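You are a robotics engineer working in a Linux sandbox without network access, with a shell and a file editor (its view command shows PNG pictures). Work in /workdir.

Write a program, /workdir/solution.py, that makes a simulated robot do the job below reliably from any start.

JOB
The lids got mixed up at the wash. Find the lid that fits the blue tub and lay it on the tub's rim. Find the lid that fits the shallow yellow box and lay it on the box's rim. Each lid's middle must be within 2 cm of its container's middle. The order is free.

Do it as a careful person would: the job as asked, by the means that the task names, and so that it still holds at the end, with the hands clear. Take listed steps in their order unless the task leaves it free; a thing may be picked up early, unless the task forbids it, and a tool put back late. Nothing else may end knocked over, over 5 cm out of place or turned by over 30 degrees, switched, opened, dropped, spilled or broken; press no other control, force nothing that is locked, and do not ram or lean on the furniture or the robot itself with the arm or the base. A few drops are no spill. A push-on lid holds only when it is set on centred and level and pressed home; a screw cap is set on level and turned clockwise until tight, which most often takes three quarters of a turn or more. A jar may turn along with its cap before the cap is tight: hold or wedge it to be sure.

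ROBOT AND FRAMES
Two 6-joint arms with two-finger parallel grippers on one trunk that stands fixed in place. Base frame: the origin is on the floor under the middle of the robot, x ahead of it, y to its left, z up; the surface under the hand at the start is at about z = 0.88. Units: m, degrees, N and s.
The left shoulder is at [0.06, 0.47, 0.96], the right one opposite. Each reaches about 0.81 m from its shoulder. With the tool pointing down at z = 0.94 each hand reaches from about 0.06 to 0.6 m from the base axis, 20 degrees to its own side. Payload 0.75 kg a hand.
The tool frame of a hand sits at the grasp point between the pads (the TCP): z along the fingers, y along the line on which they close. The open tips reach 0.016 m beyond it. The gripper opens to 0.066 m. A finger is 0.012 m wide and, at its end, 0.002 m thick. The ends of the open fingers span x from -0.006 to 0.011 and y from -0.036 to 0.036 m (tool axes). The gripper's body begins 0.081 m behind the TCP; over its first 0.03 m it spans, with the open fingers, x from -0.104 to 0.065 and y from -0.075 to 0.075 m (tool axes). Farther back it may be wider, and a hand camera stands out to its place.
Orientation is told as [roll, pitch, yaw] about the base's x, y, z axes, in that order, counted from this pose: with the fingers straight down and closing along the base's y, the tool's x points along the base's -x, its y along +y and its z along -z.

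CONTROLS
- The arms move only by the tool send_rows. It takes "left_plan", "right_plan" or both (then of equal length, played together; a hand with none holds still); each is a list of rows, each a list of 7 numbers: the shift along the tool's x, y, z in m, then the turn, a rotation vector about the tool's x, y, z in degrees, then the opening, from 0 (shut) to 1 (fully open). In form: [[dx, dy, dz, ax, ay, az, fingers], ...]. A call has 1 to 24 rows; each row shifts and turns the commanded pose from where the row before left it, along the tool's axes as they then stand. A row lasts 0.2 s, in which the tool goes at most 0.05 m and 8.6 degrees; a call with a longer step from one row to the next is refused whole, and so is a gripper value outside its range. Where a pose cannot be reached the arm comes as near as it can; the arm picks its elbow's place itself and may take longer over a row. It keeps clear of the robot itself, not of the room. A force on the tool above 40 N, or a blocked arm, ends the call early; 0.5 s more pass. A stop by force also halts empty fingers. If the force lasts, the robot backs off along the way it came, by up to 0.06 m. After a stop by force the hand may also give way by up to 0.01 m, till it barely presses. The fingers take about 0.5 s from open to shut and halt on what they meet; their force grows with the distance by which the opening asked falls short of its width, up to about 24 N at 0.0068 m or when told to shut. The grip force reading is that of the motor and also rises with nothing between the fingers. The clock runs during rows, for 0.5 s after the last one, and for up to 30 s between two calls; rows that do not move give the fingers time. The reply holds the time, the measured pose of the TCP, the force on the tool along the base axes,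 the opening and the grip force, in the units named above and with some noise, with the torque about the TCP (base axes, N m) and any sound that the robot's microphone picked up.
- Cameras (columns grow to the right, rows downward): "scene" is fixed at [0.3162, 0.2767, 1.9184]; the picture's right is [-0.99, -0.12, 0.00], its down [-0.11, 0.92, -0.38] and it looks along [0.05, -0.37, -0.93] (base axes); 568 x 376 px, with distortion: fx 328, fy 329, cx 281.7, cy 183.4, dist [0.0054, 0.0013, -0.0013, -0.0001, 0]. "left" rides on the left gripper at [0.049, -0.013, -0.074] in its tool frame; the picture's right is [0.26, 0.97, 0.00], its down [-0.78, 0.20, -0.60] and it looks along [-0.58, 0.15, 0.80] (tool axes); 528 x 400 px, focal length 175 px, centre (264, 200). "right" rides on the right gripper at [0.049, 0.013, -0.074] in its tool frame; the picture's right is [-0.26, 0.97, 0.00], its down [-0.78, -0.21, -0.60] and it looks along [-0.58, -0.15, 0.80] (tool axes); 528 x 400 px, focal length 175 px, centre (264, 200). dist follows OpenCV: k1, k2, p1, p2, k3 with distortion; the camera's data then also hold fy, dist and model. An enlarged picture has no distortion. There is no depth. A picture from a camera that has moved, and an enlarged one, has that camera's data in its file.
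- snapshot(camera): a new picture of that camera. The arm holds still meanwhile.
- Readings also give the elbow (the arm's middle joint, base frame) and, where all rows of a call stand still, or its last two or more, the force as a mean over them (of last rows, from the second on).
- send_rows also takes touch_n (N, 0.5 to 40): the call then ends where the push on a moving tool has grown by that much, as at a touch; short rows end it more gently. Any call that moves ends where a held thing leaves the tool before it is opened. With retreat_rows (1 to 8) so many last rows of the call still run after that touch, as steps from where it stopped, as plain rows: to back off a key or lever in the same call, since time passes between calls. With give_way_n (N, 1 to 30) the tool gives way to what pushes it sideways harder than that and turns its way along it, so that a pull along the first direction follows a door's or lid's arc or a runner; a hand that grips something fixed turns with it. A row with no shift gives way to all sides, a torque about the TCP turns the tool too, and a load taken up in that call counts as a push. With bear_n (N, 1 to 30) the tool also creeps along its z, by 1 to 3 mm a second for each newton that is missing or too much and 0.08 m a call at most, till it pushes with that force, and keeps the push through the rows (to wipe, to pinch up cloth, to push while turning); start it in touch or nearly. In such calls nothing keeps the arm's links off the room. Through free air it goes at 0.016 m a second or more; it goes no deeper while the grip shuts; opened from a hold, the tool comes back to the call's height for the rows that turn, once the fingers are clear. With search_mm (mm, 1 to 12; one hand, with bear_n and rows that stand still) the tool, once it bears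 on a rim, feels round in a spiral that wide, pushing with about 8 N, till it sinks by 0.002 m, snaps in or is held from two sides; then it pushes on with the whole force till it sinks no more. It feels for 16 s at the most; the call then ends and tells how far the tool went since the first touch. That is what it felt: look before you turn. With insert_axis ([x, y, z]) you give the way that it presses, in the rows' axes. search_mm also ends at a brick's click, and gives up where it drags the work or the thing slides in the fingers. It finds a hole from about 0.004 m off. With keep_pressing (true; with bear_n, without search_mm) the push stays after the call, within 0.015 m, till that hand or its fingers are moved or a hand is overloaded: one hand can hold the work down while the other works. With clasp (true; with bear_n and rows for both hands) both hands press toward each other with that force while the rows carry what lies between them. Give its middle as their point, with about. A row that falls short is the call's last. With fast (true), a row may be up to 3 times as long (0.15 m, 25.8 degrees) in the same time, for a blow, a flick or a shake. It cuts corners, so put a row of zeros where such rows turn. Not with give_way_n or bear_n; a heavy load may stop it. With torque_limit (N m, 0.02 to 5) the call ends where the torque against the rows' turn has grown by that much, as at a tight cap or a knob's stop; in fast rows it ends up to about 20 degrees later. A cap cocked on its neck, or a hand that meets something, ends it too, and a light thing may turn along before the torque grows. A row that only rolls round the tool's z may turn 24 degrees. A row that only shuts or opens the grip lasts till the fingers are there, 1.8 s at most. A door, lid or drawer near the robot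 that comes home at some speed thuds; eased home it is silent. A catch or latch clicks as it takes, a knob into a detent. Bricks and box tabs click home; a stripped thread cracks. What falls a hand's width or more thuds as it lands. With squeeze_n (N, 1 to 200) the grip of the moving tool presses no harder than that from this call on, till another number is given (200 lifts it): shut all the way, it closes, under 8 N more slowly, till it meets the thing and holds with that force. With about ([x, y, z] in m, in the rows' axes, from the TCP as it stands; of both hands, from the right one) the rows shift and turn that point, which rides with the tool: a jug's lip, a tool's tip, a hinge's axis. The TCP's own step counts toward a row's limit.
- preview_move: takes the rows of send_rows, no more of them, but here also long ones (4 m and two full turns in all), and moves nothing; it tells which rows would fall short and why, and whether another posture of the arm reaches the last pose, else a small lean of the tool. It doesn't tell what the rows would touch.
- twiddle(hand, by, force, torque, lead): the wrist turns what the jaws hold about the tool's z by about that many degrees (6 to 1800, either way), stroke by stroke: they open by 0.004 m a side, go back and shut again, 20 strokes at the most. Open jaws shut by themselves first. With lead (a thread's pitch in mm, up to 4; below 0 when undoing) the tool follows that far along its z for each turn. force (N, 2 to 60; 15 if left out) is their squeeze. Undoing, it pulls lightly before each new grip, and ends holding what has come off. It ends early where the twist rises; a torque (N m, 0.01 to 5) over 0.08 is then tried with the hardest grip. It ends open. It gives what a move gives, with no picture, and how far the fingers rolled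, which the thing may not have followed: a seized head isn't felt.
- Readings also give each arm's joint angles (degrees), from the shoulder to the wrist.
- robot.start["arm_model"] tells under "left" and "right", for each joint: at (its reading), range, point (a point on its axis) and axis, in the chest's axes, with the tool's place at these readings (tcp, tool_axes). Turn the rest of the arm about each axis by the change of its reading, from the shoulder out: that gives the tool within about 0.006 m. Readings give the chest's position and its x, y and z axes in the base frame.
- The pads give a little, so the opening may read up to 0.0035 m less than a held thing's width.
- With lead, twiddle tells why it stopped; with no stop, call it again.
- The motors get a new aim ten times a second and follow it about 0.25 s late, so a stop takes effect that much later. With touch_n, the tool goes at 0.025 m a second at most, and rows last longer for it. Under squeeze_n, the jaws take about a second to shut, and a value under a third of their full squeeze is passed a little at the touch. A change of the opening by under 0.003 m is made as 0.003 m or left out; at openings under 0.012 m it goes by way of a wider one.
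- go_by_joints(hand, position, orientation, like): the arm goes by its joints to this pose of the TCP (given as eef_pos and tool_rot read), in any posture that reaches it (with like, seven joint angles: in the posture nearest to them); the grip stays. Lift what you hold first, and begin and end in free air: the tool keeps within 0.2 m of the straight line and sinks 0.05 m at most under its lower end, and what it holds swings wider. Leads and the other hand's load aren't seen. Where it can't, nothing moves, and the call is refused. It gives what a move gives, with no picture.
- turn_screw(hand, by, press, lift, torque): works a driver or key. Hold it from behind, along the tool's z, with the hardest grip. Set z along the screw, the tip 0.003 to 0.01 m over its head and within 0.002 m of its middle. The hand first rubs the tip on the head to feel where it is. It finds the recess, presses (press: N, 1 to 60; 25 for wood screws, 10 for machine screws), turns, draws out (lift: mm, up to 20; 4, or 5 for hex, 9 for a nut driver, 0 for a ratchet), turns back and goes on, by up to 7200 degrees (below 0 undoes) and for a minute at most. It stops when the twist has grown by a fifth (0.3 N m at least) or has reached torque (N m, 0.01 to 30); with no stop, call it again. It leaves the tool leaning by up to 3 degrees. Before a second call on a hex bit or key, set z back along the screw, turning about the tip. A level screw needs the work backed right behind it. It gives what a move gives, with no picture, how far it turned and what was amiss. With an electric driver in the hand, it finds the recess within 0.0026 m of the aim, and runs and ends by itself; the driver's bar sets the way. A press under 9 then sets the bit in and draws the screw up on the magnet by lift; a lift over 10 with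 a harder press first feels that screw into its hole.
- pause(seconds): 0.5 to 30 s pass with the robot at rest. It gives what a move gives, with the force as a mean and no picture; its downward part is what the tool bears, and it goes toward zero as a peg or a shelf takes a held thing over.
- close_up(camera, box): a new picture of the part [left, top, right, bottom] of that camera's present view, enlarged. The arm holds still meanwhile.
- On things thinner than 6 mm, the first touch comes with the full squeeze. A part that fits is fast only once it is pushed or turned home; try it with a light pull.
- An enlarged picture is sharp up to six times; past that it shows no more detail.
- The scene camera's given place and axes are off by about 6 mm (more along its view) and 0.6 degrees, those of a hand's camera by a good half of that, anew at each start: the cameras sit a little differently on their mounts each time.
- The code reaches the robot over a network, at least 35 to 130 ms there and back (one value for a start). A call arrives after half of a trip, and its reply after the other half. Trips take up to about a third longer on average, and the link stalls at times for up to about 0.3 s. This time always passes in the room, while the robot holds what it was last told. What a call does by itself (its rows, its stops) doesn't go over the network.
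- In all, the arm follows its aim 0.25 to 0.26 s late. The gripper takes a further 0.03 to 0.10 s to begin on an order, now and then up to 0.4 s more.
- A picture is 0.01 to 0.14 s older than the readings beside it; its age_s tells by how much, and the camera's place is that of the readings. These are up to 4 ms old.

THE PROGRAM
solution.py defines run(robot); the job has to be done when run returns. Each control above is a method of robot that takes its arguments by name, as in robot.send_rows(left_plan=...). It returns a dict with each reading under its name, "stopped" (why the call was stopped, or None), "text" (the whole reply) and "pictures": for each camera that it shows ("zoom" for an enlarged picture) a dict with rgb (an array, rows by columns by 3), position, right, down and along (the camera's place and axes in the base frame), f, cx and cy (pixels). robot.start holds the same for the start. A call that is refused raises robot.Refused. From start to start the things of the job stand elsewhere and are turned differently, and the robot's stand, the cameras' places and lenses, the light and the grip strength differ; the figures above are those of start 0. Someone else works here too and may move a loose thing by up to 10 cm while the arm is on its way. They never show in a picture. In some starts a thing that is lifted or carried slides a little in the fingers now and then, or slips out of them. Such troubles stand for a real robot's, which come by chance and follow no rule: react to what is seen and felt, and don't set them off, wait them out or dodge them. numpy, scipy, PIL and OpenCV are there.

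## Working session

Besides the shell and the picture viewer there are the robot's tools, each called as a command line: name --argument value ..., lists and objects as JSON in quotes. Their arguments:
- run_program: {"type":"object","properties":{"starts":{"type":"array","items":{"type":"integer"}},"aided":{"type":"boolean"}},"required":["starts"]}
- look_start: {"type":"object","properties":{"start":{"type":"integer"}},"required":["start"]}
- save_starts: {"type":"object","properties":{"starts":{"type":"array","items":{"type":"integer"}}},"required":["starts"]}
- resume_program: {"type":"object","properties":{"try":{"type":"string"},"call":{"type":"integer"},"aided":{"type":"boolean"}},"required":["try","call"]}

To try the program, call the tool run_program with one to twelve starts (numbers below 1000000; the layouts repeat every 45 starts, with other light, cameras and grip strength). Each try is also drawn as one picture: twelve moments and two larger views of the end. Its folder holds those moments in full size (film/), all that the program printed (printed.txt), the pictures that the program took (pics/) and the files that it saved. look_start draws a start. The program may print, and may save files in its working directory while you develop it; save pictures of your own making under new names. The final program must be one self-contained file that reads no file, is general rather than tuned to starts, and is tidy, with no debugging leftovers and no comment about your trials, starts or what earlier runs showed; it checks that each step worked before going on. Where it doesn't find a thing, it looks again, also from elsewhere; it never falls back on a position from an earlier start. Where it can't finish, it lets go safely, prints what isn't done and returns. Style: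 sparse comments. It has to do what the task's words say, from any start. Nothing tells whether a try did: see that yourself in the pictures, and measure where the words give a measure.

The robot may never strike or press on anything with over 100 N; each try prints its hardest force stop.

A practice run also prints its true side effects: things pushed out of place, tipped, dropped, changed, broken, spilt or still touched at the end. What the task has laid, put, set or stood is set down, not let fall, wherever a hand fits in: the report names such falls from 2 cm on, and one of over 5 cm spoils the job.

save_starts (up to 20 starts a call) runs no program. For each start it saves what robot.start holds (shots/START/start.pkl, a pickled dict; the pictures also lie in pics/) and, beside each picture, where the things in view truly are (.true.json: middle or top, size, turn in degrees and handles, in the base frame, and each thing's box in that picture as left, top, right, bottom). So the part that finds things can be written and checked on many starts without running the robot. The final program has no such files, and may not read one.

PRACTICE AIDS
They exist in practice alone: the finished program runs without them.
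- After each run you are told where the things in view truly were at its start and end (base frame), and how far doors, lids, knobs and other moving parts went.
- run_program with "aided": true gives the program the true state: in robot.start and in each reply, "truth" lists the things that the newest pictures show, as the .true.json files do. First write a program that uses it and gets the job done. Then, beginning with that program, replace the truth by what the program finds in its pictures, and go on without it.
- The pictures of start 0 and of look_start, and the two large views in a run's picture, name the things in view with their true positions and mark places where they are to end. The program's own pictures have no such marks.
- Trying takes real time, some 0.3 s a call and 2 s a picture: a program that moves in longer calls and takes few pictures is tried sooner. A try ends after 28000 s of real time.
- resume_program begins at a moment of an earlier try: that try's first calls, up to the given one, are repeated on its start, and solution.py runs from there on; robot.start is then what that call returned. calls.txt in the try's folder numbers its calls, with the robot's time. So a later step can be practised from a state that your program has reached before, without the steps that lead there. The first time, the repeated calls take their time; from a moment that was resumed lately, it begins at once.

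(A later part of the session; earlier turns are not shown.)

run_program --starts '[905,915,916,923,933,936,937,938,939,941,943]'

```text
start 905: the program ran to its end; ended at 166 s after 151 calls; force stops 0; side effects: none; picture: runs/052_start905/film.png
truly, at the start (base frame, m): blue tub lid middle [0.42, 0.17, 1.009], turned -180.0 degrees; blue tub middle [0.41, -0.062, 0.908], turned 90.0 degrees; yellow food box lid middle [0.48, -0.5, 1.009], turned 90.0 degrees; yellow food box middle [0.56, -0.27, 1.006], turned 180.0 degrees; mixing bowl middle [0.56, -0.27, 0.935], turned 90.0 degrees; sugar pot middle [0.42, 0.17, 0.942], turned 90.0 degrees; measuring cup middle [0.48, -0.5, 0.943], turned 90.0 degrees; mug middle [0.617, 0.166, 0.936], turned -85.0 degrees; top counter drawer middle [0.543, 0.399, 0.744], slid to 0.0 (shut 0.0, open 0.46)
truly, at the end (base frame, m): blue tub lid middle [0.411, -0.062, 0.936], turned -89.0 degrees; blue tub middle [0.41, -0.062, 0.908], turned 89.0 degrees; yellow food box lid middle [0.559, -0.271, 1.022], turned -180.0 degrees; yellow food box middle [0.56, -0.27, 1.006], turned -180.0 degrees; sugar pot lid middle [0.36, -0.7, 0.915], turned 90.0 degrees; measuring cup middle [0.48, -0.5, 0.943], turned 90.0 degrees
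truly, parts that move: top counter drawer slides from 0 (shut) to 460 (open) mm: 0 at the start, 0 to 0 on the way, 0 at the end; calculator zero key slides from 0 (shut) to 2 (open) mm: -0 at the start, -0 to -0 on the way, -0 at the end; calculator divide key slides from 0 (shut) to 2 (open) mm: -0 at the start, -0 to -0 on the way, -0 at the end; calculator one key slides from 0 (shut) to 2 (open) mm: -0 at the start, -0 to -0 on the way, -0 at the end; calculator two key slides from 0 (shut) to 2 (open) mm: -0 at the start, -0 to -0 on the way, -0 at the end; calculator three key slides from 0 (shut) to 2 (open) mm: -0 at the start, -0 to -0 on the way, -0 at the end; calculator four key slides from 0 (shut) to 2 (open) mm: -0 at the start, -0 to -0 on the way, -0 at the end; calculator five key slides from 0 (shut) to 2 (open) mm: -0 at the start, -0 to -0 on the way, -0 at the end

start 915: the program ran to its end; ended at 153 s after 139 calls; force stops 0; side effects: none; picture: runs/052_start915/film.png
truly, at the start (base frame, m): blue tub lid middle [0.42, 0.27, 1.009], turned -180.0 degrees; blue tub middle [0.393, 0.026, 0.908], turned -161.0 degrees; yellow food box lid middle [0.48, -0.4, 1.009], turned 90.0 degrees; yellow food box middle [0.56, -0.17, 1.006], turned 180.0 degrees; sugar pot middle [0.42, 0.27, 0.942], turned 90.0 degrees; mixing bowl middle [0.56, -0.17, 0.935], turned 90.0 degrees; measuring cup middle [0.48, -0.4, 0.943], turned 90.0 degrees; calculator equals key middle [0.62, 0.137, 0.899], slid to -0.0 (shut 0.0, open 0.002); calculator divide key middle [0.625, 0.16, 0.899], slid to -0.0 (shut 0.0, open 0.002); calculator plus key middle [0.643, 0.132, 0.899], slid to -0.0 (shut 0.0, open 0.002); calculator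 zero key middle [0.63, 0.184, 0.899], slid to -0.0 (shut 0.0, open 0.002); calculator three key middle [0.648, 0.156, 0.899], slid to -0.0 (shut 0.0, open 0.002); mug middle [0.617, 0.266, 0.936], turned -85.0 degrees; calculator clear key middle [0.635, 0.207, 0.899], slid to -0.0 (shut 0.0, open 0.002)
truly, at the end (base frame, m): blue tub lid middle [0.394, 0.026, 0.936], turned -160.0 degrees; blue tub middle [0.393, 0.026, 0.908], turned -161.0 degrees; yellow food box lid middle [0.559, -0.168, 1.022], turned -180.0 degrees; yellow food box middle [0.56, -0.17, 1.006], turned -180.0 degrees; sugar pot lid middle [0.385, -0.6, 0.915], turned 90.0 degrees; measuring cup middle [0.48, -0.4, 0.943], turned 90.0 degrees
truly, parts that move: calculator equals key slides from 0 (shut) to 2 (open) mm: -0 at the start, -0 to -0 on the way, -0 at the end; calculator divide key slides from 0 (shut) to 2 (open) mm: -0 at the start, -0 to -0 on the way, -0 at the end; calculator plus key slides from 0 (shut) to 2 (open) mm: -0 at the start, -0 to -0 on the way, -0 at the end; calculator zero key slides from 0 (shut) to 2 (open) mm: -0 at the start, -0 to -0 on the way, -0 at the end; calculator three key slides from 0 (shut) to 2 (open) mm: -0 at the start, -0 to -0 on the way, -0 at the end; calculator clear key slides from 0 (shut) to 2 (open) mm: -0 at the start, -0 to -0 on the way, -0 at the end; calculator one key slides from 0 (shut) to 2 (open) mm: -0 at the start, -0 to -0 on the way, -0 at the end; calculator two key slides from 0 (shut) to 2 (open) mm: -0 at the start, -0 to -0 on the way, -0 at the end

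start 916: the program ran to its end; ended at 163 s after 148 calls; force stops 0; side effects: none; picture: runs/052_start916/film.png
truly, at the start (base frame, m): blue tub lid middle [0.42, 0.27, 1.009], turned -180.0 degrees; blue tub middle [0.365, 0.019, 0.908], turned -5.0 degrees; yellow food box lid middle [0.48, -0.4, 1.009], turned 90.0 degrees; yellow food box middle [0.56, -0.17, 1.006], turned 180.0 degrees; sugar pot middle [0.42, 0.27, 0.942], turned 90.0 degrees; mixing bowl middle [0.56, -0.17, 0.935], turned 90.0 degrees; measuring cup middle [0.48, -0.4, 0.943], turned 90.0 degrees; calculator equals key middle [0.62, 0.137, 0.899], slid to -0.0 (shut 0.0, open 0.002); calculator divide key middle [0.625, 0.16, 0.899], slid to -0.0 (shut 0.0, open 0.002); calculator zero key middle [0.63, 0.184, 0.899], slid to -0.0 (shut 0.0, open 0.002); calculator plus key middle [0.643, 0.132, 0.899], slid to -0.0 (shut 0.0, open 0.002); mug middle [0.617, 0.266, 0.936], turned -85.0 degrees; calculator three key middle [0.648, 0.156, 0.899], slid to -0.0 (shut 0.0, open 0.002); calculator clear key middle [0.635, 0.207, 0.899], slid to -0.0 (shut 0.0, open 0.002)
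truly, at the end (base frame, m): blue tub lid middle [0.368, 0.02, 0.936], turned 175.0 degrees; blue tub middle [0.365, 0.019, 0.908], turned -5.0 degrees; yellow food box lid middle [0.559, -0.17, 1.022], turned 179.0 degrees; yellow food box middle [0.56, -0.17, 1.006], turned 180.0 degrees; sugar pot lid middle [0.39, -0.6, 0.915], turned 90.0 degrees; measuring cup middle [0.48, -0.4, 0.943], turned 90.0 degrees
truly, parts that move: calculator equals key slides from 0 (shut) to 2 (open) mm: -0 at the start, -0 to -0 on the way, -0 at the end; calculator divide key slides from 0 (shut) to 2 (open) mm: -0 at the start, -0 to -0 on the way, -0 at the end; calculator zero key slides from 0 (shut) to 2 (open) mm: -0 at the start, -0 to -0 on the way, -0 at the end; calculator plus key slides from 0 (shut) to 2 (open) mm: -0 at the start, -0 to -0 on the way, -0 at the end; calculator three key slides from 0 (shut) to 2 (open) mm: -0 at the start, -0 to -0 on the way, -0 at the end; calculator clear key slides from 0 (shut) to 2 (open) mm: -0 at the start, -0 to -0 on the way, -0 at the end; calculator one key slides from 0 (shut) to 2 (open) mm: -0 at the start, -0 to -0 on the way, -0 at the end; calculator two key slides from 0 (shut) to 2 (open) mm: -0 at the start, -0 to -0 on the way, -0 at the end

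start 923: the program ran to its end; ended at 159 s after 144 calls; force stops 0; side effects: none; picture: runs/052_start923/film.png
truly, at the start (base frame, m): blue tub lid middle [0.42, 0.22, 1.009], turned -180.0 degrees; blue tub middle [0.376, 0.056, 0.908], turned -26.0 degrees; yellow food box lid middle [0.48, -0.45, 1.009], turned 90.0 degrees; yellow food box middle [0.56, -0.22, 1.006], turned 180.0 degrees; sugar pot middle [0.42, 0.22, 0.942], turned 90.0 degrees; mixing bowl middle [0.56, -0.22, 0.935], turned 90.0 degrees; measuring cup middle [0.48, -0.45, 0.943], turned 90.0 degrees; calculator equals key middle [0.62, 0.087, 0.899], slid to -0.0 (shut 0.0, open 0.002); calculator divide key middle [0.625, 0.11, 0.899], slid to -0.0 (shut 0.0, open 0.002); mug middle [0.617, 0.216, 0.936], turned -85.0 degrees; calculator zero key middle [0.63, 0.134, 0.899], slid to -0.0 (shut 0.0, open 0.002); calculator plus key middle [0.643, 0.082, 0.899], slid to -0.0 (shut 0.0, open 0.002); calculator clear key middle [0.635, 0.157, 0.899], slid to -0.0 (shut 0.0, open 0.002); calculator three key middle [0.648, 0.106, 0.899], slid to -0.0 (shut 0.0, open 0.002); calculator two key middle [0.653, 0.129, 0.899], slid to -0.0 (shut 0.0, open 0.002)
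truly, at the end (base frame, m): blue tub lid middle [0.377, 0.056, 0.936], turned 153.0 degrees; blue tub middle [0.376, 0.056, 0.908], turned -26.0 degrees; yellow food box lid middle [0.559, -0.22, 1.022], turned 180.0 degrees; yellow food box middle [0.56, -0.22, 1.006], turned 180.0 degrees; sugar pot lid middle [0.42, -0.598, 0.915], turned 90.0 degrees; measuring cup middle [0.48, -0.45, 0.943], turned 90.0 degrees
truly, parts that move: calculator equals key slides from 0 (shut) to 2 (open) mm: -0 at the start, -0 to -0 on the way, -0 at the end; calculator divide key slides from 0 (shut) to 2 (open) mm: -0 at the start, -0 to -0 on the way, -0 at the end; calculator zero key slides from 0 (shut) to 2 (open) mm: -0 at the start, -0 to -0 on the way, -0 at the end; calculator plus key slides from 0 (shut) to 2 (open) mm: -0 at the start, -0 to -0 on the way, -0 at the end; calculator clear key slides from 0 (shut) to 2 (open) mm: -0 at the start, -0 to -0 on the way, -0 at the end; calculator three key slides from 0 (shut) to 2 (open) mm: -0 at the start, -0 to -0 on the way, -0 at the end; calculator two key slides from 0 (shut) to 2 (open) mm: -0 at the start, -0 to -0 on the way, -0 at the end; calculator one key slides from 0 (shut) to 2 (open) mm: -0 at the start, -0 to -0 on the way, -0 at the end

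start 933: the program ran to its end; ended at 167 s after 145 calls; force stops 0; side effects: none; picture: runs/052_start933/film.png
truly, at the start (base frame, m): blue tub lid middle [0.42, 0.22, 1.009], turned -180.0 degrees; blue tub middle [0.373, -0.029, 0.908], turned 97.0 degrees; yellow food box lid middle [0.48, -0.45, 1.009], turned 90.0 degrees; yellow food box middle [0.56, -0.22, 1.006], turned 180.0 degrees; mixing bowl middle [0.56, -0.22, 0.935], turned 90.0 degrees; sugar pot middle [0.42, 0.22, 0.942], turned 90.0 degrees; measuring cup middle [0.48, -0.45, 0.943], turned 90.0 degrees
truly, at the end (base frame, m): blue tub lid middle [0.373, -0.026, 0.936], turned -83.0 degrees; blue tub middle [0.374, -0.029, 0.908], turned 97.0 degrees; yellow food box lid middle [0.565, -0.217, 1.022], turned 179.0 degrees; yellow food box middle [0.561, -0.22, 1.006], turned 180.0 degrees; sugar pot lid middle [0.42, -0.612, 0.915], turned 90.0 degrees; measuring cup middle [0.48, -0.45, 0.943], turned 90.0 degrees
truly, parts that move: calculator clear key slides from 0 (shut) to 2 (open) mm: -0 at the start, -0 to -0 on the way, -0 at the end; calculator zero key slides from 0 (shut) to 2 (open) mm: -0 at the start, -0 to -0 on the way, -0 at the end; calculator one key slides from 0 (shut) to 2 (open) mm: -0 at the start, -0 to -0 on the way, -0 at the end; calculator divide key slides from 0 (shut) to 2 (open) mm: -0 at the start, -0 to -0 on the way, -0 at the end; calculator two key slides from 0 (shut) to 2 (open) mm: -0 at the start, -0 to -0 on the way, -0 at the end; calculator equals key slides from 0 (shut) to 2 (open) mm: -0 at the start, -0 to -0 on the way, -0 at the end; calculator four key slides from 0 (shut) to 2 (open) mm: -0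 at the start, -0 to -0 on the way, -0 at the end; calculator three key slides from 0 (shut) to 2 (open) mm: -0 at the start, -0 to -0 on the way, -0 at the end

start 936: the program ran to its end; ended at 177 s after 152 calls; force stops 0; side effects: none; picture: runs/052_start936/film.png
truly, at the start (base frame, m): blue tub lid middle [0.42, 0.22, 1.009], turned -180.0 degrees; blue tub middle [0.413, 0.034, 0.908], turned 92.0 degrees; yellow food box lid middle [0.48, -0.45, 1.009], turned 90.0 degrees; yellow food box middle [0.56, -0.22, 1.006], turned 180.0 degrees; sugar pot middle [0.42, 0.22, 0.942], turned 90.0 degrees; mixing bowl middle [0.56, -0.22, 0.935], turned 90.0 degrees; measuring cup middle [0.48, -0.45, 0.943], turned 90.0 degrees; mug middle [0.617, 0.216, 0.936], turned -85.0 degrees; top counter drawer middle [0.543, 0.449, 0.744], slid to 0.0 (shut 0.0, open 0.46)
truly, at the end (base frame, m): blue tub lid middle [0.412, 0.035, 0.936], turned -88.0 degrees; blue tub middle [0.413, 0.034, 0.908], turned 92.0 degrees; yellow food box lid middle [0.561, -0.218, 1.022], turned -179.0 degrees; yellow food box middle [0.56, -0.22, 1.006], turned -180.0 degrees; sugar pot lid middle [0.42, -0.695, 0.915], turned 90.0 degrees; measuring cup middle [0.48, -0.45, 0.943], turned 90.0 degrees
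truly, parts that move: top counter drawer slides from 0 (shut) to 460 (open) mm: 0 at the start, 0 to 0 on the way, 0 at the end; calculator clear key slides from 0 (shut) to 2 (open) mm: -0 at the start, -0 to -0 on the way, -0 at the end; calculator zero key slides from 0 (shut) to 2 (open) mm: -0 at the start, -0 to -0 on the way, -0 at the end; calculator one key slides from 0 (shut) to 2 (open) mm: -0 at the start, -0 to -0 on the way, -0 at the end; calculator divide key slides from 0 (shut) to 2 (open) mm: -0 at the start, -0 to -0 on the way, -0 at the end; calculator two key slides from 0 (shut) to 2 (open) mm: -0 at the start, -0 to -0 on the way, -0 at the end; calculator four key slides from 0 (shut) to 2 (open) mm: -0 at the start, -0 to -0 on the way, -0 at the end; calculator equals key slides from 0 (shut) to 2 (open) mm: -0 at the start, -0 to -0 on the way, -0 at the end

start 937: the program ran to its end; ended at 161 s after 146 calls; force stops 0; side effects: none; picture: runs/052_start937/film.png
truly, at the start (base frame, m): blue tub lid middle [0.42, 0.17, 1.009], turned -180.0 degrees; blue tub middle [0.461, -0.063, 0.908], turned 164.0 degrees; yellow food box lid middle [0.48, -0.5, 1.009], turned 90.0 degrees; yellow food box middle [0.56, -0.27, 1.006], turned 180.0 degrees; mixing bowl middle [0.56, -0.27, 0.935], turned 90.0 degrees; sugar pot middle [0.42, 0.17, 0.942], turned 90.0 degrees; measuring cup middle [0.48, -0.5, 0.943], turned 90.0 degrees; mug middle [0.617, 0.166, 0.936], turned -85.0 degrees; top counter drawer middle [0.543, 0.399, 0.744], slid to 0.0 (shut 0.0, open 0.46)
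truly, at the end (base frame, m): blue tub lid middle [0.46, -0.062, 0.936], turned 166.0 degrees; blue tub middle [0.461, -0.063, 0.908], turned 164.0 degrees; yellow food box lid middle [0.56, -0.272, 1.022], turned 179.0 degrees; yellow food box middle [0.56, -0.27, 1.006], turned 180.0 degrees; sugar pot lid middle [0.382, -0.7, 0.915], turned 90.0 degrees; measuring cup middle [0.48, -0.5, 0.943], turned 90.0 degrees
truly, parts that move: top counter drawer slides from 0 (shut) to 460 (open) mm: 0 at the start, 0 to 0 on the way, 0 at the end; calculator divide key slides from 0 (shut) to 2 (open) mm: -0 at the start, -0 to -0 on the way, -0 at the end; calculator equals key slides from 0 (shut) to 2 (open) mm: -0 at the start, -0 to -0 on the way, -0 at the end; calculator two key slides from 0 (shut) to 2 (open) mm: -0 at the start, -0 to -0 on the way, -0 at the end; calculator three key slides from 0 (shut) to 2 (open) mm: -0 at the start, -0 to -0 on the way, -0 at the end; calculator plus key slides from 0 (shut) to 2 (open) mm: -0 at the start, -0 to -0 on the way, -0 at the end; calculator five key slides from 0 (shut) to 2 (open) mm: -0 at the start, -0 to -0 on the way, -0 at the end; calculator six key slides from 0 (shut) to 2 (open) mm: -0 at the start, -0 to -0 on the way, -0 at the end

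start 938: the program ran to its end; ended at 163 s after 141 calls; force stops 0; side effects: none; picture: runs/052_start938/film.png
truly, at the start (base frame, m): blue tub lid middle [0.42, 0.17, 1.009], turned -180.0 degrees; blue tub middle [0.413, -0.019, 0.908], turned -125.0 degrees; yellow food box lid middle [0.48, -0.5, 1.009], turned 90.0 degrees; yellow food box middle [0.56, -0.27, 1.006], turned 180.0 degrees; mixing bowl middle [0.56, -0.27, 0.935], turned 90.0 degrees; measuring cup middle [0.48, -0.5, 0.943], turned 90.0 degrees; sugar pot middle [0.42, 0.17, 0.942], turned 90.0 degrees; mug middle [0.617, 0.166, 0.936], turned -85.0 degrees; top counter drawer middle [0.543, 0.399, 0.744], slid to 0.0 (shut 0.0, open 0.46); sugar pot lid middle [0.42, -0.634, 0.915], turned 90.0 degrees
truly, at the end (base frame, m): blue tub lid middle [0.413, -0.022, 0.936], turned -126.0 degrees; blue tub middle [0.413, -0.019, 0.908], turned -125.0 degrees; yellow food box lid middle [0.561, -0.27, 1.022], turned 180.0 degrees; yellow food box middle [0.56, -0.27, 1.006], turned -180.0 degrees; sugar pot lid middle [0.42, -0.634, 0.915], turned 90.0 degrees; measuring cup middle [0.48, -0.5, 0.943], turned 90.0 degrees
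truly, parts that move: top counter drawer slides from 0 (shut) to 460 (open) mm: 0 at the start, 0 to 0 on the way, 0 at the end; calculator clear key slides from 0 (shut) to 2 (open) mm: -0 at the start, -0 to -0 on the way, -0 at the end; calculator zero key slides from 0 (shut) to 2 (open) mm: -0 at the start, -0 to -0 on the way, -0 at the end; calculator one key slides from 0 (shut) to 2 (open) mm: -0 at the start, -0 to -0 on the way, -0 at the end; calculator divide key slides from 0 (shut) to 2 (open) mm: -0 at the start, -0 to -0 on the way, -0 at the end; calculator equals key slides from 0 (shut) to 2 (open) mm: -0 at the start, -0 to -0 on the way, -0 at the end; calculator two key slides from 0 (shut) to 2 (open) mm: -0 at the start, -0 to -0 on the way, -0 at the end; calculator three key slides from 0 (shut) to 2 (open) mm: -0 at the start, -0 to -0 on the way, -0 at the end

start 939: the program ran to its end; ended at 170 s after 151 calls; force stops 0; side effects: none; picture: runs/052_start939/film.png
truly, at the start (base frame, m): blue tub lid middle [0.42, 0.17, 1.009], turned -180.0 degrees; blue tub middle [0.364, -0.064, 0.908], turned 93.0 degrees; yellow food box lid middle [0.48, -0.5, 1.009], turned 90.0 degrees; yellow food box middle [0.56, -0.27, 1.006], turned -180.0 degrees; measuring cup middle [0.48, -0.5, 0.943], turned 90.0 degrees; mixing bowl middle [0.56, -0.27, 0.935], turned 90.0 degrees; sugar pot middle [0.42, 0.17, 0.942], turned 90.0 degrees; mug middle [0.617, 0.167, 0.936], turned -85.0 degrees; top counter drawer middle [0.543, 0.399, 0.744], slid to 0.0 (shut 0.0, open 0.46)
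truly, at the end (base frame, m): blue tub lid middle [0.364, -0.061, 0.936], turned -86.0 degrees; blue tub middle [0.364, -0.064, 0.908], turned 93.0 degrees; yellow food box lid middle [0.56, -0.268, 1.022], turned -180.0 degrees; yellow food box middle [0.56, -0.27, 1.006], turned -180.0 degrees; measuring cup middle [0.48, -0.5, 0.943], turned 90.0 degrees; sugar pot lid middle [0.42, -0.75, 0.915], turned 90.0 degrees
truly, parts that move: top counter drawer slides from 0 (shut) to 460 (open) mm: 0 at the start, 0 to 0 on the way, 0 at the end; calculator clear key slides from 0 (shut) to 2 (open) mm: -0 at the start, -0 to -0 on the way, -0 at the end; calculator zero key slides from 0 (shut) to 2 (open) mm: -0 at the start, -0 to -0 on the way, -0 at the end; calculator one key slides from 0 (shut) to 2 (open) mm: -0 at the start, -0 to -0 on the way, -0 at the end; calculator divide key slides from 0 (shut) to 2 (open) mm: -0 at the start, -0 to -0 on the way, -0 at the end; calculator two key slides from 0 (shut) to 2 (open) mm: -0 at the start, -0 to -0 on the way, -0 at the end; calculator four key slides from 0 (shut) to 2 (open) mm: -0 at the start, -0 to -0 on the way, -0 at the end; calculator equals key slides from 0 (shut) to 2 (open) mm: -0 at the start, -0 to -0 on the way, -0 at the end

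start 941: the program ran to its end; ended at 173 s after 152 calls; force stops 0; side effects: none; picture: runs/052_start941/film.png
truly, at the start (base frame, m): blue tub lid middle [0.42, 0.27, 1.009], turned -180.0 degrees; blue tub middle [0.485, 0.066, 0.908], turned -143.0 degrees; yellow food box lid middle [0.48, -0.4, 1.009], turned 90.0 degrees; yellow food box middle [0.56, -0.17, 1.006], turned 180.0 degrees; sugar pot middle [0.42, 0.27, 0.942], turned 90.0 degrees; measuring cup middle [0.48, -0.4, 0.943], turned 90.0 degrees; mixing bowl middle [0.56, -0.17, 0.935], turned 90.0 degrees; calculator equals key middle [0.62, 0.137, 0.899], slid to -0.0 (shut 0.0, open 0.002); calculator divide key middle [0.625, 0.16, 0.899], slid to -0.0 (shut 0.0, open 0.002); calculator zero key middle [0.63, 0.184, 0.899], slid to -0.0 (shut 0.0, open 0.002); mug middle [0.617, 0.266, 0.936], turned -85.0 degrees; calculator plus key middle [0.643, 0.132, 0.899], slid to -0.0 (shut 0.0, open 0.002); calculator clear key middle [0.635, 0.207, 0.899], slid to -0.0 (shut 0.0, open 0.002); calculator three key middle [0.648, 0.156, 0.899], slid to -0.0 (shut 0.0, open 0.002)
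truly, at the end (base frame, m): blue tub lid middle [0.483, 0.067, 0.936], turned -143.0 degrees; blue tub middle [0.485, 0.066, 0.908], turned -143.0 degrees; yellow food box lid middle [0.559, -0.167, 1.022], turned -179.0 degrees; yellow food box middle [0.56, -0.17, 1.006], turned -180.0 degrees; sugar pot lid middle [0.456, -0.6, 0.915], turned 90.0 degrees; measuring cup middle [0.48, -0.4, 0.943], turned 90.0 degrees
truly, parts that move: calculator equals key slides from 0 (shut) to 2 (open) mm: -0 at the start, -0 to -0 on the way, -0 at the end; calculator divide key slides from 0 (shut) to 2 (open) mm: -0 at the start, -0 to -0 on the way, -0 at the end; calculator zero key slides from 0 (shut) to 2 (open) mm: -0 at the start, -0 to -0 on the way, -0 at the end; calculator plus key slides from 0 (shut) to 2 (open) mm: -0 at the start, -0 to -0 on the way, -0 at the end; calculator clear key slides from 0 (shut) to 2 (open) mm: -0 at the start, -0 to -0 on the way, -0 at the end; calculator three key slides from 0 (shut) to 2 (open) mm: -0 at the start, -0 to -0 on the way, -0 at the end; calculator one key slides from 0 (shut) to 2 (open) mm: -0 at the start, -0 to -0 on the way, -0 at the end; calculator two key slides from 0 (shut) to 2 (open) mm: -0 at the start, -0 to -0 on the way, -0 at the end

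start 943: the program ran to its end; ended at 165 s after 150 calls; force stops 0; side effects: none; picture: runs/052_start943/film.png
truly, at the start (base frame, m): blue tub lid middle [0.42, 0.22, 1.009], turned -180.0 degrees; blue tub middle [0.407, 0.015, 0.908], turned 79.0 degrees; yellow food box lid middle [0.48, -0.45, 1.009], turned 90.0 degrees; yellow food box middle [0.56, -0.22, 1.006], turned 180.0 degrees; sugar pot middle [0.42, 0.22, 0.942], turned 90.0 degrees; mixing bowl middle [0.56, -0.22, 0.935], turned 90.0 degrees; measuring cup middle [0.48, -0.45, 0.943], turned 90.0 degrees; calculator equals key middle [0.62, 0.087, 0.899], slid to -0.0 (shut 0.0, open 0.002); calculator divide key middle [0.625, 0.11, 0.899], slid to -0.0 (shut 0.0, open 0.002); mug middle [0.617, 0.216, 0.936], turned -85.0 degrees; calculator zero key middle [0.63, 0.134, 0.899], slid to -0.0 (shut 0.0, open 0.002); calculator plus key middle [0.643, 0.082, 0.899], slid to -0.0 (shut 0.0, open 0.002); calculator clear key middle [0.635, 0.157, 0.899], slid to -0.0 (shut 0.0, open 0.002); calculator three key middle [0.648, 0.106, 0.899], slid to -0.0 (shut 0.0, open 0.002); calculator two key middle [0.653, 0.129, 0.899], slid to -0.0 (shut 0.0, open 0.002)
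truly, at the end (base frame, m): blue tub lid middle [0.408, 0.016, 0.936], turned -101.0 degrees; blue tub middle [0.407, 0.015, 0.908], turned 79.0 degrees; yellow food box lid middle [0.559, -0.22, 1.022], turned 180.0 degrees; yellow food box middle [0.56, -0.22, 1.006], turned -180.0 degrees; sugar pot lid middle [0.42, -0.684, 0.915], turned 90.0 degrees; measuring cup middle [0.48, -0.45, 0.943], turned 90.0 degrees
truly, parts that move: calculator equals key slides from 0 (shut) to 2 (open) mm: -0 at the start, -0 to -0 on the way, -0 at the end; calculator divide key slides from 0 (shut) to 2 (open) mm: -0 at the start, -0 to -0 on the way, -0 at the end; calculator zero key slides from 0 (shut) to 2 (open) mm: -0 at the start, -0 to -0 on the way, -0 at the end; calculator plus key slides from 0 (shut) to 2 (open) mm: -0 at the start, -0 to -0 on the way, -0 at the end; calculator clear key slides from 0 (shut) to 2 (open) mm: -0 at the start, -0 to -0 on the way, -0 at the end; calculator three key slides from 0 (shut) to 2 (open) mm: -0 at the start, -0 to -0 on the way, -0 at the end; calculator two key slides from 0 (shut) to 2 (open) mm: -0 at the start, -0 to -0 on the way, -0 at the end; calculator one key slides from 0 (shut) to 2 (open) mm: -0 at the start, -0 to -0 on the way, -0 at the end
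```

```bash
cd /workdir; cmp solution.py tmp/final_049.py && cmp solution.py runs/052_start943/solution.py && echo "final file = tested file"; cat runs/049_*/printed.txt runs/05[012]_*/printed.txt; grep -cE "truth|pickle|open\(" solution.py
```

```text
final file = tested file
blue tub: no hand can push the lid of the blue tub further
0
```

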